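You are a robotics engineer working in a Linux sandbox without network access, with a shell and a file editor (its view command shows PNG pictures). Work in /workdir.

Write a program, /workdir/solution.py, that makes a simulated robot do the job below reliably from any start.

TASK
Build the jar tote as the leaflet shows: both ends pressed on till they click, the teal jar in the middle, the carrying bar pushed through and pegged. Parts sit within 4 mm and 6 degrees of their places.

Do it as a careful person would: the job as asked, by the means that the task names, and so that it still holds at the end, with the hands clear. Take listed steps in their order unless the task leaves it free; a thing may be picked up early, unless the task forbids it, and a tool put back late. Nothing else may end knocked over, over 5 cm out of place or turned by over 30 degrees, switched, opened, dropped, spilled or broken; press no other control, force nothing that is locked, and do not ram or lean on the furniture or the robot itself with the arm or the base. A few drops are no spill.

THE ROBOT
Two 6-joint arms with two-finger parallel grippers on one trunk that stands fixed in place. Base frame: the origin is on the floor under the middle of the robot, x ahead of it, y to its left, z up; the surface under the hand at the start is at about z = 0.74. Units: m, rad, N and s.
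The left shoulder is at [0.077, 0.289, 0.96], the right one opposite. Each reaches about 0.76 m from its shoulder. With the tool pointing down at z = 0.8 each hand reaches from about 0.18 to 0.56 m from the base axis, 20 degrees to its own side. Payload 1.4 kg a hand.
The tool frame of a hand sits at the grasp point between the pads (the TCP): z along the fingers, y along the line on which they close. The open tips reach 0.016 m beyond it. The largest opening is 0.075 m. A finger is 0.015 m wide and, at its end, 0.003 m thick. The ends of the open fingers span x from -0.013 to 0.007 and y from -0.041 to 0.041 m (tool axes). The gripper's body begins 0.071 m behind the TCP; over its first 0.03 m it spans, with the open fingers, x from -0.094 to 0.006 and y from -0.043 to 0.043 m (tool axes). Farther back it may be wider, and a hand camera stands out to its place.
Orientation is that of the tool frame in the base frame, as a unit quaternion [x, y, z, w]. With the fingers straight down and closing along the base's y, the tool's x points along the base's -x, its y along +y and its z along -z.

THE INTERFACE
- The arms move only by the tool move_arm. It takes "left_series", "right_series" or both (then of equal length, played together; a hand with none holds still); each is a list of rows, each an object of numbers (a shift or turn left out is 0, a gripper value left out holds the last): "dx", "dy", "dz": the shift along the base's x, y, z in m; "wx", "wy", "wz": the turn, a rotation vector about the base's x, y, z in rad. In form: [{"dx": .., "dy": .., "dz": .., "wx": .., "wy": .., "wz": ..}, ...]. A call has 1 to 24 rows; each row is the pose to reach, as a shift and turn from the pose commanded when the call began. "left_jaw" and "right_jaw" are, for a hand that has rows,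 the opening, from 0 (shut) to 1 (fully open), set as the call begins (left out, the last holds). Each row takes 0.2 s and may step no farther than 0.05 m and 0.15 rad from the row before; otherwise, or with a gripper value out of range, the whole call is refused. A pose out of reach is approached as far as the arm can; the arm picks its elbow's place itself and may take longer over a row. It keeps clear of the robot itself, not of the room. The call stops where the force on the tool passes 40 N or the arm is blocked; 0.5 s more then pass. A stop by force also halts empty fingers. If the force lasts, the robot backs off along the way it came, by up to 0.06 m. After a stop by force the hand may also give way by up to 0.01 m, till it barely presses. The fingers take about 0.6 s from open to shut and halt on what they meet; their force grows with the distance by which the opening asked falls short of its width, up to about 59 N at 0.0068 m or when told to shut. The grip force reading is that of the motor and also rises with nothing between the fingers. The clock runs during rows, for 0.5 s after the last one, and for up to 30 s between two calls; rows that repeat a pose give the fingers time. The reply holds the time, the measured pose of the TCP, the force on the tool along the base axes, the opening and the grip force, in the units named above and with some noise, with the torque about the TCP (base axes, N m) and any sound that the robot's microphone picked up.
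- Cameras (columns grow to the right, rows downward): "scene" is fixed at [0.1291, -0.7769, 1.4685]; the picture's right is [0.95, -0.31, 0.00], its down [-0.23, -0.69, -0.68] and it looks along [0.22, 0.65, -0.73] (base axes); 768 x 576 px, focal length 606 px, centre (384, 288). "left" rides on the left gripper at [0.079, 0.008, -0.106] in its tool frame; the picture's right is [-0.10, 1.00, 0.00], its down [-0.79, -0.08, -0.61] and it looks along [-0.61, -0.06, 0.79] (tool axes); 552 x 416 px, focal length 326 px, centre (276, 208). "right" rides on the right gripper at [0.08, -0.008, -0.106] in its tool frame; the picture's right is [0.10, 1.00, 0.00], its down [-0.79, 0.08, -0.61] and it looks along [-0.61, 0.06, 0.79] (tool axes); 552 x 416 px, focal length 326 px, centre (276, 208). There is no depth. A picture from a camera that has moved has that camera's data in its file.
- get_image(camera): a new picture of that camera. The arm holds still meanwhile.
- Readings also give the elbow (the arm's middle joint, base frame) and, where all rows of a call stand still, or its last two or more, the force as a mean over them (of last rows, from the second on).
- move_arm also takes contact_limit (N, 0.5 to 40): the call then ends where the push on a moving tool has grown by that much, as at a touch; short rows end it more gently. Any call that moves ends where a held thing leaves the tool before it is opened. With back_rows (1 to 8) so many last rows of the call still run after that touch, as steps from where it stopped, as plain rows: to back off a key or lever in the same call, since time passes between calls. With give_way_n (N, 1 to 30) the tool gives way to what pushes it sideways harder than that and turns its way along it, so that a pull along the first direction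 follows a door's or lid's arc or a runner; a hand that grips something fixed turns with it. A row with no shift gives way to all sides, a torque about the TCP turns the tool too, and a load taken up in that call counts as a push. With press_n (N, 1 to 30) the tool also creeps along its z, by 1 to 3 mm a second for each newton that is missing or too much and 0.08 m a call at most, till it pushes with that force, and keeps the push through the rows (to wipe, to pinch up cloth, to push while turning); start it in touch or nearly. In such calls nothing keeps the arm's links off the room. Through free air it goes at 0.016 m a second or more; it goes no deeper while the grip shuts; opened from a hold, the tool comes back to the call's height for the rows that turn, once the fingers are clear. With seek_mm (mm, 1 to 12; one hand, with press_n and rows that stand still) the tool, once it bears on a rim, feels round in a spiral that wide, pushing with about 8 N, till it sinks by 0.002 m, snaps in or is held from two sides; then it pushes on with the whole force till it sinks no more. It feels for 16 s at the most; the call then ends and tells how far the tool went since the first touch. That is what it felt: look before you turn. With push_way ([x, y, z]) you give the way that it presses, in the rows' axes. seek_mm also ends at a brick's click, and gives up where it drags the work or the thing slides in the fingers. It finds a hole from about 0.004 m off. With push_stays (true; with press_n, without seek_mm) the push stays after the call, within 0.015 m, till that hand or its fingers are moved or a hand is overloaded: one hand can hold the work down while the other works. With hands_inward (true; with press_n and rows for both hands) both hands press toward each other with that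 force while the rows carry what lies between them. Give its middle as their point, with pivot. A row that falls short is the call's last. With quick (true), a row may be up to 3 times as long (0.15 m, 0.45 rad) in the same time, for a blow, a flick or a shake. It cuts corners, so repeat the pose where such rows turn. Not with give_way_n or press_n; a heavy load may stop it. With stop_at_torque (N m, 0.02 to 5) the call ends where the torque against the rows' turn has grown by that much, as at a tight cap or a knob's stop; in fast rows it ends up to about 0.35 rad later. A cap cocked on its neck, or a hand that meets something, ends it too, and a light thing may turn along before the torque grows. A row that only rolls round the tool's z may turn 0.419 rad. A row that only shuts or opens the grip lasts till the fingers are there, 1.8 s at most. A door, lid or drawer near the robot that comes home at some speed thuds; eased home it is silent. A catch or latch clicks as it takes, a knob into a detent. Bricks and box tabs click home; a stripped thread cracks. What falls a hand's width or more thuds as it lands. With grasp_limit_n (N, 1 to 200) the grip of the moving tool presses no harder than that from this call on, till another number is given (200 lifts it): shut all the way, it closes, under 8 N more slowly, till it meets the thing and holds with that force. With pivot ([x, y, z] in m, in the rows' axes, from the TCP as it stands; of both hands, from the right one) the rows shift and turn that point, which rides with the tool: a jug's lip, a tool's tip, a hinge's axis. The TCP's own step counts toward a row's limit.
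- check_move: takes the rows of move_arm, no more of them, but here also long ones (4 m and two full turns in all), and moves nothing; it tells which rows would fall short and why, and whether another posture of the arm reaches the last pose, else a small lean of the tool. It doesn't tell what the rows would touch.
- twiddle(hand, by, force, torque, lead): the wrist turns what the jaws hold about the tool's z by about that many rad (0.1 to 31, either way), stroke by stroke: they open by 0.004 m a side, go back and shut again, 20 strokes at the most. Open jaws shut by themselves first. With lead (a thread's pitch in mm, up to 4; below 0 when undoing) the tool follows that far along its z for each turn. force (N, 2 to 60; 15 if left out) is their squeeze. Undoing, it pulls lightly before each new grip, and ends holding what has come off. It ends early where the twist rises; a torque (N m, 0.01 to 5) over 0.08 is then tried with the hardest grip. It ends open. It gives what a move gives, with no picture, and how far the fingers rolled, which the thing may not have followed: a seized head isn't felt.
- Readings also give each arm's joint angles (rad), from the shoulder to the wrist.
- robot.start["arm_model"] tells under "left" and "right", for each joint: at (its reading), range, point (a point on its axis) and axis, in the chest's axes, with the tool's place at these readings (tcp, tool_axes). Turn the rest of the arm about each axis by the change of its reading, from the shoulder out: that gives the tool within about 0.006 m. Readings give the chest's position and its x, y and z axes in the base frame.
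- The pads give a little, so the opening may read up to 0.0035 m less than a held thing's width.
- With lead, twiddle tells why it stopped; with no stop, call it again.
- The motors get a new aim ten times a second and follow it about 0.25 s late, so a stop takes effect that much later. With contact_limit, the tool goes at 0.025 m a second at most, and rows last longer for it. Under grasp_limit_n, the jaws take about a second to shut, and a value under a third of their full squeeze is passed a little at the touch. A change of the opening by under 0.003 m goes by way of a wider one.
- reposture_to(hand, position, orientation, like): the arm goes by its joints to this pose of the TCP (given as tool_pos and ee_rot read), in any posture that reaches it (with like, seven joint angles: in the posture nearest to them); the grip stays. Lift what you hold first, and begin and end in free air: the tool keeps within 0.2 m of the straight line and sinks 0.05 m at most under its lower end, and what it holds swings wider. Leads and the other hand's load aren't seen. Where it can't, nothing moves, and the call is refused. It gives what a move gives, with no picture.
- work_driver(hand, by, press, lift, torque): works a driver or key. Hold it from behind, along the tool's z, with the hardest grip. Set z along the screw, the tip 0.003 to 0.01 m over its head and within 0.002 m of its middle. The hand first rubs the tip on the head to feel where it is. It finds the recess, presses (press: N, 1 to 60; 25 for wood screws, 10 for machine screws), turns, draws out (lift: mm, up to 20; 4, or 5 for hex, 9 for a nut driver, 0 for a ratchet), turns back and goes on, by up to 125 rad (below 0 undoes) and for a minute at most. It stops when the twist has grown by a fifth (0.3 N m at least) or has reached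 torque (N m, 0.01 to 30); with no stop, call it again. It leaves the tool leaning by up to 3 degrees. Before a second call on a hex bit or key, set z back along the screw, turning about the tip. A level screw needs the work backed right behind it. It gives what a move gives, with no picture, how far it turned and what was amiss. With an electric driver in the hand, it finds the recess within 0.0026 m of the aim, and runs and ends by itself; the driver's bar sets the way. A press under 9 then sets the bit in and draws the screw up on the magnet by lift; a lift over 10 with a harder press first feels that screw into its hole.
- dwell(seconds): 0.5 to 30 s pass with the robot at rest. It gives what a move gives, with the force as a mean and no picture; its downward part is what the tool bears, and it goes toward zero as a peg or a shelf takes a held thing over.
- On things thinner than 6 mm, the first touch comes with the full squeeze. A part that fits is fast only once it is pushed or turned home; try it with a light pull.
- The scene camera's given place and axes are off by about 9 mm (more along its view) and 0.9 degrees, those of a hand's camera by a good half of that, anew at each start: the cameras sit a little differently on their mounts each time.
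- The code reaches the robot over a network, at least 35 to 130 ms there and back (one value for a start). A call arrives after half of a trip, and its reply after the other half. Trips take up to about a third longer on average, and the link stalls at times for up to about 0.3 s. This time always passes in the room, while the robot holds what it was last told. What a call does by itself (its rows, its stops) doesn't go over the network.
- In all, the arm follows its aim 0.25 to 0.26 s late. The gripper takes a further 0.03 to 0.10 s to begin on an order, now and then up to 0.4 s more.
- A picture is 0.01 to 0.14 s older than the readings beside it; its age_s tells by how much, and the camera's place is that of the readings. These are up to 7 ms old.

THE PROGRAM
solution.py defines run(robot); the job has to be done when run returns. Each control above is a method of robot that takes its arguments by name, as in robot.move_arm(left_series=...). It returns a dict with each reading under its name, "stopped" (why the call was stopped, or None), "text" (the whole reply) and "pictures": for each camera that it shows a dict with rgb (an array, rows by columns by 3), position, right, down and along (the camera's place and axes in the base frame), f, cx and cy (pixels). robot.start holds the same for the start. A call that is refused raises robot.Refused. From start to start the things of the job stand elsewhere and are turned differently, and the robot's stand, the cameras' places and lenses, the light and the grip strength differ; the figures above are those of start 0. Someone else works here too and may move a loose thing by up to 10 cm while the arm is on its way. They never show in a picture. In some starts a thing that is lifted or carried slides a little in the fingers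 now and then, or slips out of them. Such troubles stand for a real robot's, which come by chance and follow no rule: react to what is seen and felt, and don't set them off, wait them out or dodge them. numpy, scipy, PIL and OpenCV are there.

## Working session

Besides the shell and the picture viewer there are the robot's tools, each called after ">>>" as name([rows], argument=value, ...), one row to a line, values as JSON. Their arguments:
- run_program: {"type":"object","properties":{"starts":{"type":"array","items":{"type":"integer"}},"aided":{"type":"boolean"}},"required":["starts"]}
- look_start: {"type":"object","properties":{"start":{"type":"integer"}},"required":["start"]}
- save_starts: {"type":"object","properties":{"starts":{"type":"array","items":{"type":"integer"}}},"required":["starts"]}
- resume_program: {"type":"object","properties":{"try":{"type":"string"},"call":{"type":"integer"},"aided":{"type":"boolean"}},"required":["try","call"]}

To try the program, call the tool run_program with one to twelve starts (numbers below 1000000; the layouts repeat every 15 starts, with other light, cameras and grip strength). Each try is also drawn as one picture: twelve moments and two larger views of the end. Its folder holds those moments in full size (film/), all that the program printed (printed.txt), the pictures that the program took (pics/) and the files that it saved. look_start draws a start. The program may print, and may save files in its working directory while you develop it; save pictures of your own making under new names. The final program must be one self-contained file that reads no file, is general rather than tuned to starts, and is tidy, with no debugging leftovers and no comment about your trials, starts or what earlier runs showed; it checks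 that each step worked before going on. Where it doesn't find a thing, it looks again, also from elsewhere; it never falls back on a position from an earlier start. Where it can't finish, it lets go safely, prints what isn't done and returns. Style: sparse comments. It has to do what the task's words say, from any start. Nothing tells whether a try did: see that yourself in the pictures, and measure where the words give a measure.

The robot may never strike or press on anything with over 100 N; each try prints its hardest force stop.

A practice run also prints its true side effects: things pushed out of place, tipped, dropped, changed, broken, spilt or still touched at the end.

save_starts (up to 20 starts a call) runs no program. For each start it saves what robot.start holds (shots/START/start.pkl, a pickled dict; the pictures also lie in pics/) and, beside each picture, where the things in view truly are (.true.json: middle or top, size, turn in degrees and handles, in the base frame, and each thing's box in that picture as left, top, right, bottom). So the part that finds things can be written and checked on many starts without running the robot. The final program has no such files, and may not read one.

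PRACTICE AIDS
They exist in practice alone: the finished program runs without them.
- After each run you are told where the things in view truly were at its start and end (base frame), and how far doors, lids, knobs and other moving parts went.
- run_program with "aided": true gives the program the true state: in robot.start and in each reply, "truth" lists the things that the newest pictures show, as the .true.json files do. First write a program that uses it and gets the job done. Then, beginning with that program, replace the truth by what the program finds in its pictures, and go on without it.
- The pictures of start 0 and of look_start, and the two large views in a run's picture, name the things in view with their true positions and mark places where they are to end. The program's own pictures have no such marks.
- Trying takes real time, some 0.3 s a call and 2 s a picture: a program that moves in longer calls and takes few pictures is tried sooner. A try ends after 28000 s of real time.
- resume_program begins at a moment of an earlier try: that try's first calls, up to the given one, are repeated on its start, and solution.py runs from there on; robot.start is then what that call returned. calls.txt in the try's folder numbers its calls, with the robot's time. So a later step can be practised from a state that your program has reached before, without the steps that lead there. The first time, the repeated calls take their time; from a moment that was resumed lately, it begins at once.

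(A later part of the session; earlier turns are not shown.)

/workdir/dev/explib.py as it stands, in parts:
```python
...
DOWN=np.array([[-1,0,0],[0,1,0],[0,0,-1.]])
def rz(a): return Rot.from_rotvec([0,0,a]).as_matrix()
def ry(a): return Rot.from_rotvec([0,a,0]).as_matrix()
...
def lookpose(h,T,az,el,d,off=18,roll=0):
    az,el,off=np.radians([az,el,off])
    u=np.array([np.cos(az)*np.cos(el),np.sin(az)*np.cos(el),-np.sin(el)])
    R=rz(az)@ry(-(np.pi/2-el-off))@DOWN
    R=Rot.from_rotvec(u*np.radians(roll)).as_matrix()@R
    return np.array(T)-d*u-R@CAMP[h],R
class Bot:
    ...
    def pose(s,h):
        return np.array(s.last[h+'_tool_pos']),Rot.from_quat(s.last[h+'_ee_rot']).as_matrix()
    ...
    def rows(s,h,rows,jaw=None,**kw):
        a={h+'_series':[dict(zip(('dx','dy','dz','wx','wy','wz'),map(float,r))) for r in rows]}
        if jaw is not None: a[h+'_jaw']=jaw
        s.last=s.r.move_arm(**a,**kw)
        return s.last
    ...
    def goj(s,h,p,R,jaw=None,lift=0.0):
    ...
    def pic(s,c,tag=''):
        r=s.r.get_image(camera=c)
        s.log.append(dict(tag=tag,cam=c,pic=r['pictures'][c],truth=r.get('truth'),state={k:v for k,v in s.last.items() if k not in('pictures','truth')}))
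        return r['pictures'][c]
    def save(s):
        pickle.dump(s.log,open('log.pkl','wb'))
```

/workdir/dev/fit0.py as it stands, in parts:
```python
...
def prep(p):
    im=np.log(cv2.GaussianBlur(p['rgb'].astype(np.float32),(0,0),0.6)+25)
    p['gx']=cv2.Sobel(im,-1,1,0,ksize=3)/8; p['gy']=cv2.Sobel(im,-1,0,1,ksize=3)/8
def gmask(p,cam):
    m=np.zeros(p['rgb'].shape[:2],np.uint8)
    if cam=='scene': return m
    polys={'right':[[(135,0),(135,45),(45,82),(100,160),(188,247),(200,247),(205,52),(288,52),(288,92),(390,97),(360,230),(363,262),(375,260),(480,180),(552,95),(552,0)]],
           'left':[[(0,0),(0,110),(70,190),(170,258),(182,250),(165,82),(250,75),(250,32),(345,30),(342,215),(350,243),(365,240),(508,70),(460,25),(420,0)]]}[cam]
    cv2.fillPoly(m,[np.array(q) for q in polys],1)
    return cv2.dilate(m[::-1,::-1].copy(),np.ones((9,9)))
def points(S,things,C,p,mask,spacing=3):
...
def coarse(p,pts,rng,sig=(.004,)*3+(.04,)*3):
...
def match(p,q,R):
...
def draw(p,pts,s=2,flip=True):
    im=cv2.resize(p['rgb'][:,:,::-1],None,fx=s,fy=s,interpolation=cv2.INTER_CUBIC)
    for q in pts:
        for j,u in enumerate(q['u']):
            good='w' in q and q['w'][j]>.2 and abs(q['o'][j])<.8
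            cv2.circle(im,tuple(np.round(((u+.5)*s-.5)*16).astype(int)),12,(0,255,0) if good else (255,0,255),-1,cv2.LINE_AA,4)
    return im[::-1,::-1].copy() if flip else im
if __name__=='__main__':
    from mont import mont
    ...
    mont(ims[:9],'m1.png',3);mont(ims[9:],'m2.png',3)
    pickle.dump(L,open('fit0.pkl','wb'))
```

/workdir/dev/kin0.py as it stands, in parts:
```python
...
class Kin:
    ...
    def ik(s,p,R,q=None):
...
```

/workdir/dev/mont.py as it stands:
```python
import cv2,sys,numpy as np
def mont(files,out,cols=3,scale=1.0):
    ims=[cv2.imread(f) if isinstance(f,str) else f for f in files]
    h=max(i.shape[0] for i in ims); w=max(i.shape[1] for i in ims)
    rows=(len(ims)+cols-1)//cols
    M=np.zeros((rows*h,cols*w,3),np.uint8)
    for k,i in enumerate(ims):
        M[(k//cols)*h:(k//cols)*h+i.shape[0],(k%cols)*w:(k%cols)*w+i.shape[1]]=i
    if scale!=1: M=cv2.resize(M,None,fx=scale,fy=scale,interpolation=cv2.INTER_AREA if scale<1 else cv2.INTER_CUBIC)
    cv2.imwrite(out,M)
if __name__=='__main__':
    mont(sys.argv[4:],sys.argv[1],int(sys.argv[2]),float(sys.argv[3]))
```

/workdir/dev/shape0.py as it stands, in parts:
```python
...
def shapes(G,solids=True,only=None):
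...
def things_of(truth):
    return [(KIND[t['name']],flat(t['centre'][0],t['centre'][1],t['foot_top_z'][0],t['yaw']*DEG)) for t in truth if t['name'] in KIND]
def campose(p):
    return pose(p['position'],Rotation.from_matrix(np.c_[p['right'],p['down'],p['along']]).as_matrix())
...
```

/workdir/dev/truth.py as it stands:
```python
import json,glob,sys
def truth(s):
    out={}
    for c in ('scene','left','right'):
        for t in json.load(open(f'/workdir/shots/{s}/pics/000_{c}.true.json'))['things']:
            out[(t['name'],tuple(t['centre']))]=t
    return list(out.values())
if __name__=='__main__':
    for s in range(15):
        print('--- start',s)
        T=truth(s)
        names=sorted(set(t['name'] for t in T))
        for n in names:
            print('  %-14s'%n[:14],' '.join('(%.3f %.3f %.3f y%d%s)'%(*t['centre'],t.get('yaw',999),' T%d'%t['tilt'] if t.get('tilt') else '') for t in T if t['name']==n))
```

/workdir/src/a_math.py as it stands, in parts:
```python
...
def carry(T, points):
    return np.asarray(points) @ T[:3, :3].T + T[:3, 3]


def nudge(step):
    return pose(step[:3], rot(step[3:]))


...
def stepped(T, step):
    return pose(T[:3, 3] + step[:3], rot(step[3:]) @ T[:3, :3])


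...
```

View /workdir/dev/m1.png

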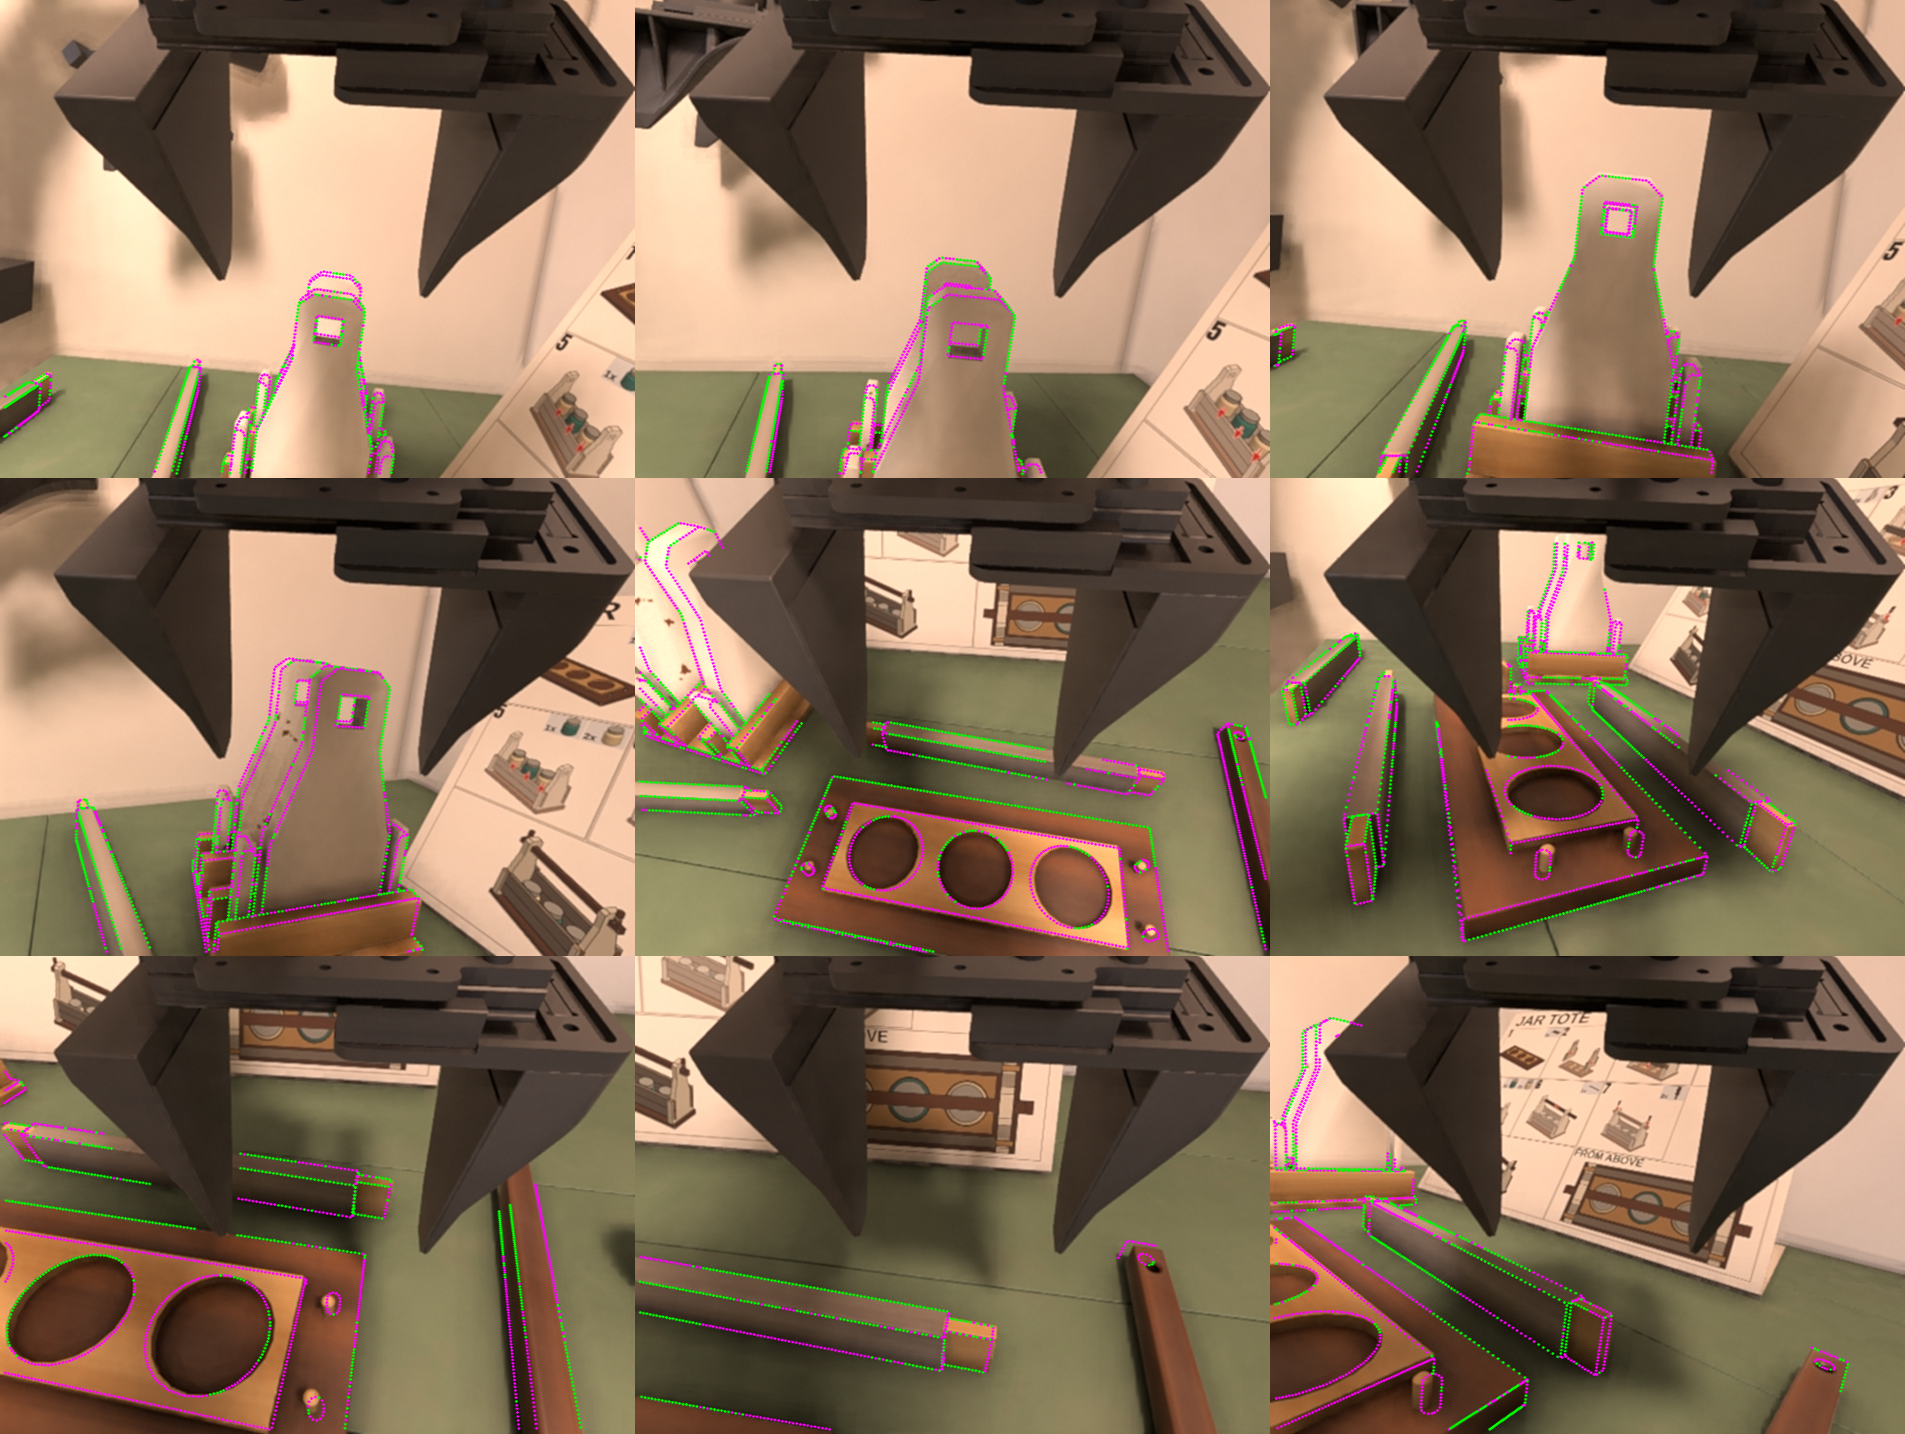

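```bash
cd /workdir/dev; cat > ba.py <<'E'
from fit0 import *
import sys,json
from mont import mont
PRE={'f':'floor','i':'floor','w':'floor','p':'floor','e':'end','s':'slat','b':'bar','j':'jar','g':'peg','st':'stand','pb':'block'}
def ba(sets,G,free,Rs=(5,4,4,3,3,2.5,2,2,1.5,1.5),dist=False,verbose=True):
    "sets: list of (things, pictures)"
    G=dict(G); G0=dict(G); K=np.zeros(2)
    T0=[[w.copy() for _,w in th] for th,_ in sets]
    for R in Rs:
        S=shapes(G); dS={}
        for k in free:
            kind=PRE[k.split('_')[0]]; s2=shapes({**G,k:G[k]+.01},False,[kind])[kind]
            assert len(s2.A)==len(S[kind].A)
            dS[k]=(kind,(s2.A-S[kind].A)/.01,(s2.B-S[kind].B)/.01)
        n=len(free)+2; oi=[];ci=[]
        for th,L in sets:
            oi.append(n); n+=6*len(th); ci.append(n); n+=6*len(L)
        H=np.zeros((n,n)); g=np.zeros(n); allr=[]
        for si,(th,L) in enumerate(sets):
            for li,l in enumerate(L):
                p=l['pic']; C=l['C']; pts=points(S,th,C,p,l['mask']); l['pts']=pts
                for q in pts:
                    if not len(q['u']): continue
                    c=np.array([p['cx']-.5,p['cy']-.5]); v=(q['u']-c)/p['f']; r2=(v**2).sum(1)[:,None]
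                    hand=l['cam']!='scene'
                    if hand: q['u']=q['u']+p['f']*v*(K[0]*r2+K[1])
                    match(p,q,R); kind,W=th[q['i']]; X=q['X']; nn=q['n']
                    a=np.c_[nn,-(nn*X[:,:2]).sum(1)/X[:,2]]*p['f']/X[:,2:]
                    aw=a@C[:3,:3].T; Xw=carry(C,X)
                    J=np.zeros((len(X),len(free)+2+12))
                    for j,k in enumerate(free):
                        if dS[k][0]==kind:
                            d=dS[k][1][q['k']]*(1-q['t'][:,None])+dS[k][2][q['k']]*q['t'][:,None]
                            J[:,j]=(aw*(d@W[:3,:3].T)).sum(1)
                    if hand: J[:,len(free)]=p['f']*(v*r2*nn).sum(1); J[:,len(free)+1]=p['f']*(v*nn).sum(1)
                    J[:,-12:-6]=np.c_[aw,np.cross(Xw-W[:3,3],aw)]; J[:,-6:]=-np.c_[aw,np.cross(Xw-C[:3,3],aw)]
                    idx=np.r_[np.arange(len(free)+2),oi[si]+6*q['i']+np.arange(6),ci[si]+6*li+np.arange(6)]
                    w=q['w']/(1+(q['o']/(R*.3))**2)**2*(1 if hand else .3)
                    H[np.ix_(idx,idx)]+=J.T@(J*w[:,None]); g[idx]+=J.T@(w*q['o']); allr+=list(q['o'][q['w']>.5])
        for j,k in enumerate(free): H[j,j]+=1/3**2; g[j]+=(G0[k]-G[k])/9
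        for j in (0,1): H[len(free)+j,len(free)+j]+=1 if dist else 1e12
        for si,(th,L) in enumerate(sets):
            for i,(kind,W) in enumerate(th):
                sg=np.array([.3*MM,.3*MM,.01*MM,.01*DEG,.01*DEG,.3*DEG])
                if kind=='end': sg[3:5]=.3*DEG; sg[2]=.1*MM
                ix=oi[si]+6*i+np.arange(6); H[ix,ix]+=1/sg**2; g[ix]+=gap(W,T0[si][i])/sg**2
            for li,l in enumerate(L):
                sg=np.repeat([.008,.05],3); ix=ci[si]+6*li+np.arange(6); H[ix,ix]+=1/sg**2; g[ix]+=gap(l['C'],campose(l['pic']))/sg**2
        P=np.linalg.inv(H); x=P@g
        for j,k in enumerate(free): G[k]+=x[j]
        K+=x[len(free):len(free)+2]
        for si,(th,L) in enumerate(sets):
            for i,(kind,W) in enumerate(th): th[i]=(kind,stepped(W,x[oi[si]+6*i:][:6]))
            for li,l in enumerate(L):
                l['C']=stepped(l['C'],x[ci[si]+6*li:][:6]); ix=ci[si]+6*li+np.arange(6); l['cov']=P[np.ix_(ix,ix)]
        if verbose: print(R,'median |r|',np.median(np.abs(allr)),K)
    if verbose: print(' '.join('%s=%.2f(%.2f)'%(k,G[k],np.sqrt(P[j,j])) for j,k in enumerate(free)))
    return G
if __name__=='__main__':
    from truth import truth
    L=pickle.load(open('fit0.pkl','rb')); th=things_of(truth(0))
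    G2=ba([(th,L)],{**G,'p_y':21,'w_r':26.5},[k for k in G if k!='e_s0'],dist=True)
    json.dump(G2,open('G.json','w'))
    ims=[draw(l['pic'],l['pts'],1.15) for l in L if l['cam']!='scene']
    mont(ims[:9],'m1.png',3);mont(ims[9:],'m2.png',3)
    for l in L: print(l['cam'],np.round(gap(campose(l['pic']),l['C'])/np.repeat([MM,DEG],3),1),np.round(np.sqrt(np.diag(l['cov']))/np.repeat([MM,DEG],3),2))
    pickle.dump((th,L),open('fit1.pkl','wb'))
E
time python3 ba.py
```

```text
5 median |r| 0.8769611505499889 [-0.00257822 -0.00106636]
4 median |r| 0.4675863508319742 [-0.00345822 -0.00110807]
4 median |r| 0.3892605042893844 [-0.003697   -0.00151364]
3 median |r| 0.3406721997978619 [-0.00363897 -0.00160006]
3 median |r| 0.3267678600125118 [-0.00351489 -0.00175199]
2.5 median |r| 0.3090219706329522 [-0.00336868 -0.00157672]
2 median |r| 0.29502841191961837 [-0.00311231 -0.00123919]
2 median |r| 0.2902655218465181 [-0.00298092 -0.00115393]
1.5 median |r| 0.26687581854471365 [-0.00282305 -0.00097924]
1.5 median |r| 0.2636759702827579 [-0.0028276  -0.00091617]
f_t=10.98(0.10) i_x=101.50(0.09) i_y=33.28(0.05) i_z=17.46(0.09) w_r=26.25(0.04) w_x=68.22(0.08) p_x=115.39(0.13) p_y=20.11(0.08) p_r=2.78(0.08) p_z=22.25(0.19) e_w=39.58(0.08) e_sz=65.64(0.50) e_hw=21.69(0.07) e_nz=124.91(0.43) e_cz=163.06(0.29) e_cw=14.24(0.27) e_h=8.82(0.07) e_hz=146.23(0.13) e_pi=46.61(0.09) e_pz=70.15(0.52) e_pc=5.29(0.75) e_pcz=5.03(0.77) e_t=7.88(0.03) s_x=106.66(0.12) s_t=3.00(0.04) s_y=5.71(0.03) b_x=134.20(0.80) b_r=3.18(0.32) j_l=21.06(0.11) j_lz=48.39(0.27) j_sz=40.38(0.70) j_n=19.94(1.85) j_nz=47.65(2.51) j_b=4.00(0.39) g_r=2.61(0.11) g_z=21.69(0.38) g_z2=27.52(1.03) g_z3=34.14(0.74) g_z4=40.09(0.81) g_w=4.99(0.23) g_c=2.76(0.34) st_a=34.95(0.06) st_g=8.70(0.09) st_w=12.30(0.11) st_b=7.16(0.21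) pb_y=26.86(0.18) pb_r=3.85(0.14)
right [ 2.2  0.1  1.3 -0.1 -3.6  1.7] [0.63 0.88 0.89 0.19 0.11 0.1 ]
right [ 2.2  0.7  0.2 -0.4 -3.4  1.9] [0.55 0.68 0.58 0.14 0.12 0.11]
right [ 0.6  0.7  0.9 -0.2 -3.6  1.7] [0.4  0.46 0.61 0.15 0.07 0.08]
right [-0.3 -2.4 -1.5 -0.9 -3.2  2. ] [0.5  0.57 0.79 0.15 0.14 0.09]
right [-3.6  0.5 -2.9  0.2 -2.3  3.2] [0.55 0.43 0.5  0.06 0.11 0.04]
right [ 0.  -1.7  2.2 -0.6 -3.   2.6] [0.29 0.36 0.27 0.04 0.06 0.04]
right [-2.5 -3.5 -0.9 -0.1 -2.1  2.8] [0.37 0.35 0.31 0.07 0.11 0.06]
right [-3.4 -1.2  1.3 -1.1 -1.6  2.6] [0.75 1.05 0.75 0.3  0.29 0.2 ]
right [-2.8 -3.2  2.2 -1.6 -2.6  2.2] [0.33 0.31 0.28 0.04 0.09 0.06]
right [-4.5  1.6 -0.2 -2.  -2.5  2.8] [2.64 4.27 2.21 1.36 1.03 0.53]
right [-4.6 -2.6 -1.6 -1.5 -2.2  2.8] [0.41 0.55 0.41 0.08 0.09 0.08]
right [-7.2 -0.5 -0.1 -2.3 -0.9  2. ] [0.53 0.68 0.64 0.24 0.19 0.11]
right [-7.5 -0.9  0.3 -1.1 -0.4  2.7] [0.48 0.83 0.73 0.24 0.19 0.17]
scene [ 4.1  7.8  3.8 -0.2 -0.4  0.9] [2.78 1.44 3.3  0.17 0.22 0.05]
left [-4.8 -3.8 -0.4 -0.9  2.3  0.9] [0.41 0.48 0.33 0.04 0.08 0.04]
left [ 3.5 -3.4  0.4 -0.6  2.4  0.8] [0.71 0.47 0.63 0.07 0.17 0.09]
left [ 2.2 -5.8 -0.  -0.5  2.2  0.7] [0.6  0.45 0.51 0.07 0.13 0.07]
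left [ 1.8 -5.3  0.5 -0.7  2.3  0.4] [0.57 0.4  0.59 0.07 0.16 0.08]
left [-3.1 -7.1 -0.9 -1.1  2.3  0.3] [0.35 0.37 0.34 0.03 0.08 0.05]
real	0m17.974s
user	0m25.869s
sys	0m3.960s
```

```bash
cd /workdir; cat > solution.py <<'E'
import sys; sys.path.insert(0,'/workdir/dev')
from explib import *
def run(robot):
    b=Bot(robot); rng=np.random.default_rng(1); t0=time.time()
    F=np.array([t for t in robot.start['truth'] if t['name']=='tote floor'][0]['centre'])
    for h,o,sg in (('right','left',-1),('left','right',1)):
        b.goj(o,[0.25,-sg*0.45,1.0],DOWN)
        n=0; poses=[]
        while n<22:
            p,R=lookpose(h,F+rng.uniform(-1,1,3)*[.02,.06,0],-sg*rng.uniform(-40,110),rng.uniform(35,85),rng.uniform(.2,.34),roll=rng.uniform(-40,40))
            q,e=b.kin[h].ik(p,R)
            if e>1e-4 or p[2]<.85 or p[0]>.47 or p[1]>.06 or R[2,2]>-.4 or abs(q[5])>1.9 or q[2]<.4 or q[3]>1.45: continue
            poses.append((q,p,R)); n+=1
        while poses:
            i=int(np.argmin([np.abs(q-b.q(h)).max() for q,_,_ in poses])); q,p,R=poses.pop(i)
            b.goj(h,p,R); b.rows(h,[np.zeros(6)]); b.pic(h,'rand')
        p=F+[0.02,0,.11]; R=rz(-sg*.3)@ry(-.15)@DOWN
        b.goj(h,p,R); b.rows(h,[np.zeros(6)]); b.pic(h,'step')
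        for ax in range(3):
            for d in (1,1,2,2,-1,-1,-2,-2,-2,-2,2,2):
                v=np.zeros(6); v[ax]=d*.001
                p0=b.pose(h)[0]
                r=b.rows(h,[v,v]); b.pic(h,'step')
                print(h,ax,d,(b.pose(h)[0]-p0)*1000,r[h+'_force'])
        b.goj(h,[.3,sg*.2,.95],DOWN)
        for j in (0,.15,.3,.6,1):
            r=b.rows(h,[np.zeros(6)]*4,jaw=j); b.pic(h,'jaw'); print(j,r[h+'_grip_width'],r[h+'_grasp_force'])
    b.save(); print('real',time.time()-t0)
E
```

```text
(no output)
```

>>> run_program(starts=[0,13], aided=true)

```text
start 0: the program ran to its end; ended at 207 s after 306 calls; force stops 0; side effects: none; picture: runs/005_start0/film.png
truly, at the start (base frame, m): tote floor middle [0.384, -0.024, 0.751], turned -91.0 degrees; turned peg middle [0.24, -0.507, 0.766], turned 113.0 degrees; turned peg middle [0.31, -0.492, 0.766], turned 152.0 degrees; side slat middle [0.481, -0.038, 0.754], turned -93.0 degrees; side slat middle [0.293, 0.004, 0.754], turned -90.0 degrees; side slat middle [0.237, 0.205, 0.754], turned -94.0 degrees; side slat middle [0.396, 0.268, 0.754], turned 96.0 degrees; painted jar middle [0.447, -0.324, 0.77], turned -41.0 degrees; painted jar middle [0.257, -0.313, 0.77], turned 3.0 degrees; painted jar middle [0.33, -0.315, 0.77], turned -101.0 degrees; carrying bar middle [0.402, -0.235, 0.748], turned -5.0 degrees; tote end middle [0.519, 0.258, 0.833], turned -99.0 degrees; tote end middle [0.508, 0.189, 0.833], turned -99.0 degrees; slotted stand middle [0.513, 0.224, 0.758], turned -99.0 degrees; peg block middle [0.295, -0.405, 0.754], turned -90.0 degrees; leaflet middle [0.713, 0.013, 0.873], turned -87.0 degrees
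truly, at the end (base frame, m): tote floor middle [0.384, -0.024, 0.751], turned -91.0 degrees; turned peg middle [0.24, -0.507, 0.766], turned 113.0 degrees; turned peg middle [0.31, -0.492, 0.766], turned 152.0 degrees; side slat middle [0.481, -0.038, 0.754], turned -93.0 degrees; side slat middle [0.293, 0.004, 0.754], turned -90.0 degrees; side slat middle [0.237, 0.205, 0.754], turned -94.0 degrees; side slat middle [0.396, 0.268, 0.754], turned 96.0 degrees; painted jar middle [0.447, -0.324, 0.77], turned -41.0 degrees; painted jar middle [0.257, -0.313, 0.77], turned 3.0 degrees; painted jar middle [0.33, -0.315, 0.77], turned -101.0 degrees; carrying bar middle [0.402, -0.235, 0.748], turned -5.0 degrees; tote end middle [0.519, 0.258, 0.833], turned -99.0 degrees; tote end middle [0.508, 0.189, 0.833], turned -99.0 degrees; peg block middle [0.295, -0.405, 0.754], turned -90.0 degrees; slotted stand middle [0.513, 0.224, 0.758], turned -99.0 degrees; small pink t-shirt middle [0.372, -0.606, 0.766]
.5, 1.4, 0.6]
right 1 -2 [-1.4 -1.3 -1.9] [1.0, 1.2, -0.3]
right 1 -2 [-0.8 -1.8 -2. ] [2.1, 0.5, 0.3]
right 1 -2 [-1.3 -1.7 -2.1] [2.5, 2.2, 1.0]
right 1 2 [-0.1  0.1  0. ] [1.4, 1.5, 0.3]
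right 1 2 [-0.5  0.6  0. ] [0.3, 0.6, 0.4]
right 2 1 [0.7 0.6 0.8] [-2.1, -0.9, -1.7]
right 2 1 [-0.1  0.1  0.1] [-0.3, 0.3, -0.1]
right 2 2 [-0.2 -0.3  1.9] [-0.7, 0.2, -1.4]
right 2 2 [-0.3 -0.4  0.7] [-0.6, -0.4, -0.9]
right 2 -1 [0.4 0.3 0.3] [-0.5, -1.1, -0.9]
right 2 -1 [0.  0.1 0.1] [-0.2, -0.6, -0.9]
right 2 -2 [-0.6  0.9  0. ] [0.5, 0.9, 0.2]
right 2 -2 [ 1.6  0.4 -0.4] [2.9, 2.4, 0.4]
right 2 -2 [-0.7 -0.4 -2.1] [1.5, 1.9, 0.3]
right 2 -2 [ 1.3  0.8 -0.6] [1.4, 0.6, 0.3]
right 2 2 [ 0.3 -0.3  0. ] [0.9, 1.1, -0.4]
right 2 2 [ 0.1 -0.7  0.3] [-0.9, -0.8, -0.6]
0 0.0 45.2
0.15 0.011 0.0
0.3 0.0221 0.0
0.6 0.045 0.1
1 0.0751 0.1
left 0 1 [ 0.7 -0.4  0.1] [-4.1, 3.5, -1.2]
left 0 1 [ 1.3  0.6 -0.6] [-3.7, 3.4, -0.5]
left 0 2 [ 2.5 -1.1  0.2] [-4.7, 2.6, -0.9]
left 0 2 [ 1.8 -0.7 -0.6] [-4.1, 3.0, -1.3]
left 0 -1 [0.1 0.  0.2] [-0.6, 0.0, 0.4]
left 0 -1 [-0.1 -0.2  0. ] [0.7, -1.6, -0.4]
left 0 -2 [-3.1  2.1 -3.8] [2.3, -1.3, 0.4]
left 0 -2 [-2.6  1.3 -4.1] [3.5, -3.3, 0.1]
left 0 -2 [-1.5  0.5 -1.1] [3.2, -3.0, -0.2]
left 0 -2 [-1.4  0.3  0.3] [4.2, -3.6, 0.5]
left 0 2 [ 0.3  0.4 -0.1] [0.2, -0.5, 0.1]
left 0 2 [1.3 0.8 0.5] [0.1, 0.7, -1.0]
left 1 1 [0.2 0.2 0.1] [-1.0, 1.0, -0.8]
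left 1 1 [ 0.1 -0.1  0.2] [0.9, -0.2, -1.1]
left 1 2 [ 0.1  0.2 -0.8] [3.5, -3.5, 0.6]
left 1 2 [-0.1  1.8 -0.1] [3.0, -3.3, 0.3]
left 1 -1 [-0.1  0.   0. ] [2.6, -1.9, -0.4]
left 1 -1 [-0.1 -0.1  0. ] [1.1, -3.0, -1.1]
left 1 -2 [-0.1 -0.8  0.4] [-1.2, 0.6, -1.1]
left 1 -2 [ 1.  -2.   2.6] [-2.6, 1.4, -0.8]
left 1 -2 [ 1.1 -1.5  2. ] [-2.6, 3.2, 0.0]
left 1 -2 [ 0.9 -1.8  2.7] [-3.3, 4.5, -0.1]
left 1 2 [0.2 0.1 0.1] [-0.4, 0.6, 0.2]
left 1 2 [-0.5  1.2 -1.3] [1.5, -1.4, 0.9]
left 2 1 [ 0.   0.2 -0.2] [-1.6, 2.3, -0.5]
left 2 1 [-0.4  0.8  0.4] [-2.2, 2.4, -0.8]
left 2 2 [-0.4  0.   0.3] [-2.7, 2.6, -0.8]
left 2 2 [ 0.9 -0.6  4.3] [-2.6, 2.0, -1.4]
left 2 -1 [ 0.  -0.3  0.1] [0.3, -0.1, 0.5]
left 2 -1 [ 0.1 -0.1 -0.2] [1.5, -1.3, 1.7]
left 2 -2 [ 0.  -0.1 -0.5] [2.6, -1.3, 0.5]
left 2 -2 [-0.3  0.2 -2.9] [1.8, -1.2, 1.3]
left 2 -2 [ 0.1 -0.1 -1.6] [1.1, -1.2, 0.8]
left 2 -2 [ 0.1 -0.1 -1. ] [1.7, -0.9, 0.5]
left 2 2 [-0.1  0.1  0. ] [0.1, -1.0, 0.7]
left 2 2 [0.  0.  0.1] [-0.1, 1.0, -1.0]
0 0.0003 44.4
0.15 0.0107 0.1
0.3 0.0218 0.2
0.6 0.0447 0.0
1 0.0749 0.1
real 169.69687223434448

start 13: the program ran to its end; ended at 224 s after 305 calls; force stops 0; side effects: none; picture: runs/005_start13/film.png
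truly, at the start (base frame, m): tote floor middle [0.414, -0.052, 0.751], turned -96.0 degrees; turned peg middle [0.318, -0.104, 0.766], turned 61.0 degrees; turned peg middle [0.269, -0.244, 0.766], turned -54.0 degrees; side slat middle [0.512, -0.026, 0.754], turned 93.0 degrees; side slat middle [0.594, 0.042, 0.754], turned -80.0 degrees; side slat middle [0.311, 0.169, 0.754], turned 93.0 degrees; side slat middle [0.367, 0.233, 0.754], turned -85.0 degrees; painted jar middle [0.524, -0.309, 0.77], turned 27.0 degrees; painted jar middle [0.32, -0.307, 0.77], turned 12.0 degrees; painted jar middle [0.417, -0.315, 0.77], turned 2.0 degrees; carrying bar middle [0.461, -0.239, 0.748], turned -4.0 degrees; tote end middle [0.48, 0.252, 0.833], turned -96.0 degrees; tote end middle [0.473, 0.182, 0.833], turned -96.0 degrees; slotted stand middle [0.477, 0.217, 0.758], turned -96.0 degrees; peg block middle [0.345, -0.405, 0.754], turned -90.0 degrees
truly, at the end (base frame, m): tote floor middle [0.414, -0.052, 0.751], turned -96.0 degrees; turned peg middle [0.269, -0.244, 0.766], turned -54.0 degrees; side slat middle [0.512, -0.026, 0.754], turned 93.0 degrees; side slat middle [0.594, 0.042, 0.754], turned -80.0 degrees; side slat middle [0.311, 0.169, 0.754], turned 93.0 degrees; side slat middle [0.367, 0.233, 0.754], turned -85.0 degrees; painted jar middle [0.524, -0.309, 0.77], turned 27.0 degrees; painted jar middle [0.32, -0.307, 0.77], turned 12.0 degrees; painted jar middle [0.417, -0.315, 0.77], turned 2.0 degrees; carrying bar middle [0.461, -0.239, 0.748], turned -4.0 degrees; tote end middle [0.48, 0.252, 0.833], turned -96.0 degrees; tote end middle [0.473, 0.182, 0.833], turned -96.0 degrees; slotted stand middle [0.477, 0.217, 0.758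], turned -96.0 degrees; peg block middle [0.345, -0.405, 0.754], turned -90.0 degrees; small pink t-shirt middle [0.422, -0.606, 0.766]
]
right 1 -2 [-2.  -3.8 -4.9] [2.7, 3.1, -0.7]
right 1 2 [-0.2  0.5  0. ] [-0.7, 0.0, -0.5]
right 1 2 [1.3 1.  1.7] [-2.4, -1.9, 0.0]
right 2 1 [0.  1.3 0.8] [-2.2, -0.6, -0.1]
right 2 1 [-0.1  0.2  0.1] [-0.9, -0.9, -1.1]
right 2 2 [-0.4 -0.7  0.1] [-0.5, -0.1, -2.0]
right 2 2 [-0.4 -0.2  1.2] [-1.3, 0.4, -0.6]
right 2 -1 [1.4 0.8 1.1] [-1.8, -1.9, -0.4]
right 2 -1 [-0.1  0.1  0.1] [0.3, 0.3, -1.0]
right 2 -2 [ 0.   0.  -0.1] [1.1, 0.3, -0.5]
right 2 -2 [ 0.1  0.3 -0.3] [-0.5, 0.8, -0.4]
right 2 -2 [ 0.8  0.2 -0.3] [0.3, 0.3, 0.2]
right 2 -2 [ 0.2  0.  -0.8] [0.5, 1.6, 2.0]
right 2 2 [0.  0.2 0.1] [0.2, -0.8, -0.5]
right 2 2 [-0.1 -0.3  0.3] [-3.6, -2.0, -0.1]
0 0.0001 35.9
0.15 0.0109 0.0
0.3 0.0223 0.0
0.6 0.0449 0.1
1 0.0754 0.1
unreachable left [ 0.434 -0.052  0.861] [0.7398 1.2485 0.3199 1.4313 1.6344 0.4356] 0.004319901726294301
left 0 1 [ 0.7 -1.   1.2] [-3.0, 3.2, -1.4]
left 0 1 [ 1.   0.5 -0.7] [-4.4, 3.7, -1.2]
left 0 2 [2.1 0.1 0. ] [-3.2, 3.9, -1.4]
left 0 2 [1.7 0.  0.3] [-5.9, 6.1, -1.7]
left 0 -1 [ 0.3 -0.1  0.4] [-2.9, 1.7, -0.5]
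left 0 -1 [0. 0. 0.] [-2.6, 1.9, -1.6]
left 0 -2 [-0.9 -0.5 -0.1] [0.7, -0.1, 0.6]
left 0 -2 [-2.6  1.5 -3.4] [1.0, -1.5, 0.9]
left 0 -2 [-0.7  0.6 -1.6] [2.3, -2.0, 0.9]
left 0 -2 [-1.5  0.2 -1.6] [1.7, -2.9, 0.1]
left 0 2 [ 0.1  0.  -0.1] [2.2, -2.0, 0.8]
left 0 2 [0.6 0.3 0.1] [-0.1, 0.8, -0.6]
left 1 1 [0.  0.  0.1] [-0.3, 0.4, 0.2]
left 1 1 [0.3 0.4 0.1] [1.8, -3.1, 0.4]
left 1 2 [-0.4  1.8 -3.1] [2.3, -3.4, 0.7]
left 1 2 [-0.2  1.   1. ] [3.6, -3.9, 0.6]
left 1 -1 [-0.5  0.3 -0.6] [3.1, -4.0, 0.3]
left 1 -1 [-0.2 -0.3  0.1] [-0.4, -1.6, -0.2]
left 1 -2 [-0.9 -1.   0.2] [-1.6, 2.2, -1.5]
left 1 -2 [ 1.7 -3.2  5.5] [-1.4, 2.4, -1.3]
left 1 -2 [ 1.3 -2.2  2.7] [-2.4, 4.8, -2.2]
left 1 -2 [ 0.  -1.4 -0.1] [-3.2, 6.7, -2.0]
left 1 2 [0.1 0.2 0.2] [1.6, -1.0, 1.1]
left 1 2 [-0.3  1.8 -2.2] [0.4, -2.1, 0.9]
left 2 1 [0.3 0.2 0. ] [-0.5, 1.1, -0.3]
left 2 1 [0.4 0.3 0.1] [-1.6, 0.8, -0.5]
left 2 2 [-0.3  0.3  0. ] [-0.2, -0.2, -0.9]
left 2 2 [-0.6  0.8  0.9] [-0.9, 2.0, -0.7]
left 2 -1 [-0.5 -0.4  0. ] [-1.2, 1.3, -0.2]
left 2 -1 [ 1.   0.8 -0.2] [-2.1, 3.2, -0.9]
left 2 -2 [-0.4 -1.2  0.4] [0.8, -0.7, 0.8]
left 2 -2 [ 0.3 -0.4 -0.1] [0.6, -1.2, 1.0]
left 2 -2 [ 0.4 -0.2 -2.1] [0.9, -2.2, 0.2]
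left 2 -2 [-0.7  0.8 -3.2] [0.7, -1.5, 0.8]
left 2 2 [0.3 0.3 0.1] [-0.9, 1.4, -0.7]
left 2 2 [-0.5  0.3  0. ] [-2.5, 1.0, -1.6]
0 0.0003 40.2
0.15 0.0111 0.1
0.3 0.0222 0.0
0.6 0.0449 0.1
1 0.0749 0.0
real 174.50081777572632
```

```bash
cd /workdir; cat runs/005_start0/printed.txt; tail -1 runs/006_start13/printed.txt
```

```text
right 0 1 [0. 0. 0.] [-0.5, 0.5, -0.2]
right 0 1 [-0.1  0.3  0.1] [-0.9, -1.2, -0.6]
right 0 2 [3.  1.5 2.8] [-0.6, -1.6, -1.0]
right 0 2 [1.8 1.3 2.5] [-2.1, -1.3, -1.3]
right 0 -1 [-0.1  0.1  0. ] [-1.9, -0.2, 0.3]
right 0 -1 [ 0.1 -0.1  0.1] [0.6, 1.2, -0.1]
right 0 -2 [-2.  -1.4 -1.9] [4.0, 3.9, -0.1]
right 0 -2 [-3.1 -0.8 -2.4] [3.1, 3.3, 0.1]
right 0 -2 [-1.6 -0.5  0.2] [2.4, 1.7, 0.2]
right 0 -2 [-1.3 -0.5  0.9] [2.6, 2.2, 0.1]
right 0 2 [ 0.4 -0.3 -0.2] [-0.4, -0.5, -0.6]
right 0 2 [2.4 0.9 2.1] [-2.2, -1.8, -1.0]
right 1 1 [0.1 0.5 0.3] [-0.4, -1.4, -0.7]
right 1 1 [1.2 1.9 1.9] [-2.6, -2.7, -0.4]
right 1 2 [1.2 1.6 2.2] [-3.3, -2.8, -0.3]
right 1 2 [-0.5  2.5  0.6] [-3.0, -2.5, -0.6]
right 1 -1 [-0.2 -0.4  0.1] [-2.1, -2.1, 0.2]
right 1 -1 [ 0.3 -0.3  0.1] [-0.4, -1.4, -0.5]
right 1 -2 [ 0.6 -0.9  0. ] [1.5, 1.4, 0.6]
right 1 -2 [-1.4 -1.3 -1.9] [1.0, 1.2, -0.3]
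right 1 -2 [-0.8 -1.8 -2. ] [2.1, 0.5, 0.3]
right 1 -2 [-1.3 -1.7 -2.1] [2.5, 2.2, 1.0]
right 1 2 [-0.1  0.1  0. ] [1.4, 1.5, 0.3]
right 1 2 [-0.5  0.6  0. ] [0.3, 0.6, 0.4]
right 2 1 [0.7 0.6 0.8] [-2.1, -0.9, -1.7]
right 2 1 [-0.1  0.1  0.1] [-0.3, 0.3, -0.1]
right 2 2 [-0.2 -0.3  1.9] [-0.7, 0.2, -1.4]
right 2 2 [-0.3 -0.4  0.7] [-0.6, -0.4, -0.9]
right 2 -1 [0.4 0.3 0.3] [-0.5, -1.1, -0.9]
right 2 -1 [0.  0.1 0.1] [-0.2, -0.6, -0.9]
right 2 -2 [-0.6  0.9  0. ] [0.5, 0.9, 0.2]
right 2 -2 [ 1.6  0.4 -0.4] [2.9, 2.4, 0.4]
right 2 -2 [-0.7 -0.4 -2.1] [1.5, 1.9, 0.3]
right 2 -2 [ 1.3  0.8 -0.6] [1.4, 0.6, 0.3]
right 2 2 [ 0.3 -0.3  0. ] [0.9, 1.1, -0.4]
right 2 2 [ 0.1 -0.7  0.3] [-0.9, -0.8, -0.6]
0 0.0 45.2
0.15 0.011 0.0
0.3 0.0221 0.0
0.6 0.045 0.1
1 0.0751 0.1
left 0 1 [ 0.7 -0.4  0.1] [-4.1, 3.5, -1.2]
left 0 1 [ 1.3  0.6 -0.6] [-3.7, 3.4, -0.5]
left 0 2 [ 2.5 -1.1  0.2] [-4.7, 2.6, -0.9]
left 0 2 [ 1.8 -0.7 -0.6] [-4.1, 3.0, -1.3]
left 0 -1 [0.1 0.  0.2] [-0.6, 0.0, 0.4]
left 0 -1 [-0.1 -0.2  0. ] [0.7, -1.6, -0.4]
left 0 -2 [-3.1  2.1 -3.8] [2.3, -1.3, 0.4]
left 0 -2 [-2.6  1.3 -4.1] [3.5, -3.3, 0.1]
left 0 -2 [-1.5  0.5 -1.1] [3.2, -3.0, -0.2]
left 0 -2 [-1.4  0.3  0.3] [4.2, -3.6, 0.5]
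left 0 2 [ 0.3  0.4 -0.1] [0.2, -0.5, 0.1]
left 0 2 [1.3 0.8 0.5] [0.1, 0.7, -1.0]
left 1 1 [0.2 0.2 0.1] [-1.0, 1.0, -0.8]
left 1 1 [ 0.1 -0.1  0.2] [0.9, -0.2, -1.1]
left 1 2 [ 0.1  0.2 -0.8] [3.5, -3.5, 0.6]
left 1 2 [-0.1  1.8 -0.1] [3.0, -3.3, 0.3]
left 1 -1 [-0.1  0.   0. ] [2.6, -1.9, -0.4]
left 1 -1 [-0.1 -0.1  0. ] [1.1, -3.0, -1.1]
left 1 -2 [-0.1 -0.8  0.4] [-1.2, 0.6, -1.1]
left 1 -2 [ 1.  -2.   2.6] [-2.6, 1.4, -0.8]
left 1 -2 [ 1.1 -1.5  2. ] [-2.6, 3.2, 0.0]
left 1 -2 [ 0.9 -1.8  2.7] [-3.3, 4.5, -0.1]
left 1 2 [0.2 0.1 0.1] [-0.4, 0.6, 0.2]
left 1 2 [-0.5  1.2 -1.3] [1.5, -1.4, 0.9]
left 2 1 [ 0.   0.2 -0.2] [-1.6, 2.3, -0.5]
left 2 1 [-0.4  0.8  0.4] [-2.2, 2.4, -0.8]
left 2 2 [-0.4  0.   0.3] [-2.7, 2.6, -0.8]
left 2 2 [ 0.9 -0.6  4.3] [-2.6, 2.0, -1.4]
left 2 -1 [ 0.  -0.3  0.1] [0.3, -0.1, 0.5]
left 2 -1 [ 0.1 -0.1 -0.2] [1.5, -1.3, 1.7]
left 2 -2 [ 0.  -0.1 -0.5] [2.6, -1.3, 0.5]
left 2 -2 [-0.3  0.2 -2.9] [1.8, -1.2, 1.3]
left 2 -2 [ 0.1 -0.1 -1.6] [1.1, -1.2, 0.8]
left 2 -2 [ 0.1 -0.1 -1. ] [1.7, -0.9, 0.5]
left 2 2 [-0.1  0.1  0. ] [0.1, -1.0, 0.7]
left 2 2 [0.  0.  0.1] [-0.1, 1.0, -1.0]
0 0.0003 44.4
0.15 0.0107 0.1
0.3 0.0218 0.2
0.6 0.0447 0.0
1 0.0749 0.1
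real 169.69687223434448tail: cannot open 'runs/006_start13/printed.txt' for reading: No such file or directory
```

```bash
cd /workdir/dev; export OMP_NUM_THREADS=1 OPENBLAS_NUM_THREADS=1; cat > ba2.py <<'E'
from ba import *
from truth import truth
st=int(sys.argv[1])
G=json.load(open('G.json')); G.update(e_pc=2,e_pcz=4,e_pz=68)
L=pickle.load(open(f'/workdir/runs/005_start{st}/log.pkl','rb'))
S=shapes(G); th=things_of(truth(st)); rng=np.random.default_rng(0)
prev=None
for l in L:
    p=l['pic']; prep(p); l['mask']=gmask(p,l['cam']); C=campose(p)
    if l['tag']=='jaw': l['mask'][150:]=1
    if l['tag']=='step' and prev['tag']=='step':
        C=C@inv(campose(prev['pic']))@prev['C']
    else:
        for it in range(2):
            pts=points(S,th,C,p,l['mask'],5)
            z,sc=coarse(p,pts,rng,np.array((.004,)*3+(.04,)*3)*(1,.4)[it]); C=C@inv(nudge(z))
    l['C']=C; prev=l
G2=ba([(th,L)],G,[k for k in G if k!='e_s0'],Rs=(5,4,3,2.5,2,1.5,1.5))
for l in L:
    l['pic'].pop('gx');l['pic'].pop('gy');l.pop('mask')
pickle.dump((th,L,G2),open(f'cal{st}.pkl','wb'))
E
(python3 ba2.py 0 > o0.txt & python3 ba2.py 13 > o13.txt; wait); cat o0.txt o13.txt
```

```text
5 median |r| 0.7363492430982234 [ 2.17367719e-09 -1.96155914e-09]
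4 median |r| 0.342217282784672 [-2.10924911e-08  3.02798133e-09]
3 median |r| 0.2813746739769649 [-4.71970454e-08  9.72116905e-09]
2.5 median |r| 0.2625335817839404 [-6.82363447e-08  1.57350478e-08]
2 median |r| 0.24371157132533836 [-8.21221561e-08  2.00909723e-08]
1.5 median |r| 0.2156848887993981 [-8.89240072e-08  2.23043256e-08]
1.5 median |r| 0.20639944655609987 [-9.34649553e-08  2.32778554e-08]
f_t=11.35(0.03) i_x=101.68(0.02) i_y=33.30(0.01) i_z=17.71(0.03) w_r=26.37(0.01) w_x=68.35(0.02) p_x=115.73(0.03) p_y=20.09(0.02) p_r=2.66(0.02) p_z=22.37(0.06) e_w=39.35(0.04) e_sz=66.04(0.34) e_hw=21.89(0.11) e_nz=125.70(0.44) e_cz=163.64(0.95) e_cw=15.28(0.63) e_h=8.62(0.06) e_hz=146.54(0.12) e_pi=46.45(0.05) e_pz=70.81(0.22) e_pc=0.80(0.18) e_pcz=5.81(1.43) e_t=7.49(0.05) s_x=106.23(0.03) s_t=3.07(0.02) s_y=5.80(0.01) b_x=132.07(0.27) b_r=3.24(0.18) j_l=21.20(0.05) j_lz=49.48(0.13) j_sz=40.89(0.30) j_n=20.07(1.79) j_nz=47.74(2.48) j_b=4.24(0.15) g_r=2.37(0.24) g_z=23.17(0.40) g_z2=25.30(1.88) g_z3=33.73(1.52) g_z4=41.99(1.75) g_w=3.87(0.63) g_c=3.92(1.00) st_a=35.32(0.05) st_g=9.10(0.06) st_w=12.22(0.09) st_b=6.82(0.06) pb_y=27.42(0.23) pb_r=3.73(0.16)
5 median |r| 0.8362949973458479 [ 1.99184411e-08 -8.45619445e-09]
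4 median |r| 0.40000425778931326 [ 4.67683912e-08 -2.15650167e-08]
3 median |r| 0.31611274003608064 [ 6.64150308e-08 -2.99854370e-08]
2.5 median |r| 0.28751907480530936 [ 8.20938963e-08 -3.49249045e-08]
2 median |r| 0.26713910799341345 [ 9.33285679e-08 -3.72270340e-08]
1.5 median |r| 0.23708608010112625 [ 1.00759811e-07 -3.74934524e-08]
1.5 median |r| 0.23149122866507163 [ 1.08222096e-07 -3.79760571e-08]
f_t=11.03(0.03) i_x=101.85(0.03) i_y=33.37(0.01) i_z=17.58(0.04) w_r=26.26(0.01) w_x=68.38(0.02) p_x=115.89(0.05) p_y=20.10(0.03) p_r=2.62(0.03) p_z=22.23(0.08) e_w=39.67(0.06) e_sz=67.23(0.31) e_hw=22.33(0.11) e_nz=124.96(0.37) e_cz=162.71(1.29) e_cw=14.60(0.71) e_h=8.59(0.12) e_hz=146.33(0.22) e_pi=46.45(0.07) e_pz=72.71(0.17) e_pc=1.33(0.21) e_pcz=6.15(1.28) e_t=7.58(0.08) s_x=106.33(0.04) s_t=3.04(0.01) s_y=5.86(0.01) b_x=133.17(0.17) b_r=2.76(0.11) j_l=21.33(0.04) j_lz=48.94(0.08) j_sz=41.33(0.18) j_n=18.98(2.32) j_nz=46.55(2.07) j_b=3.56(0.11) g_r=2.18(0.06) g_z=22.53(0.20) g_z2=23.46(0.98) g_z3=33.24(0.78) g_z4=44.43(1.36) g_w=5.95(0.09) g_c=3.79(0.14) st_a=35.57(0.11) st_g=9.38(0.11) st_w=13.03(0.07) st_b=6.56(0.05) pb_y=26.65(0.18) pb_r=3.45(0.13)
```

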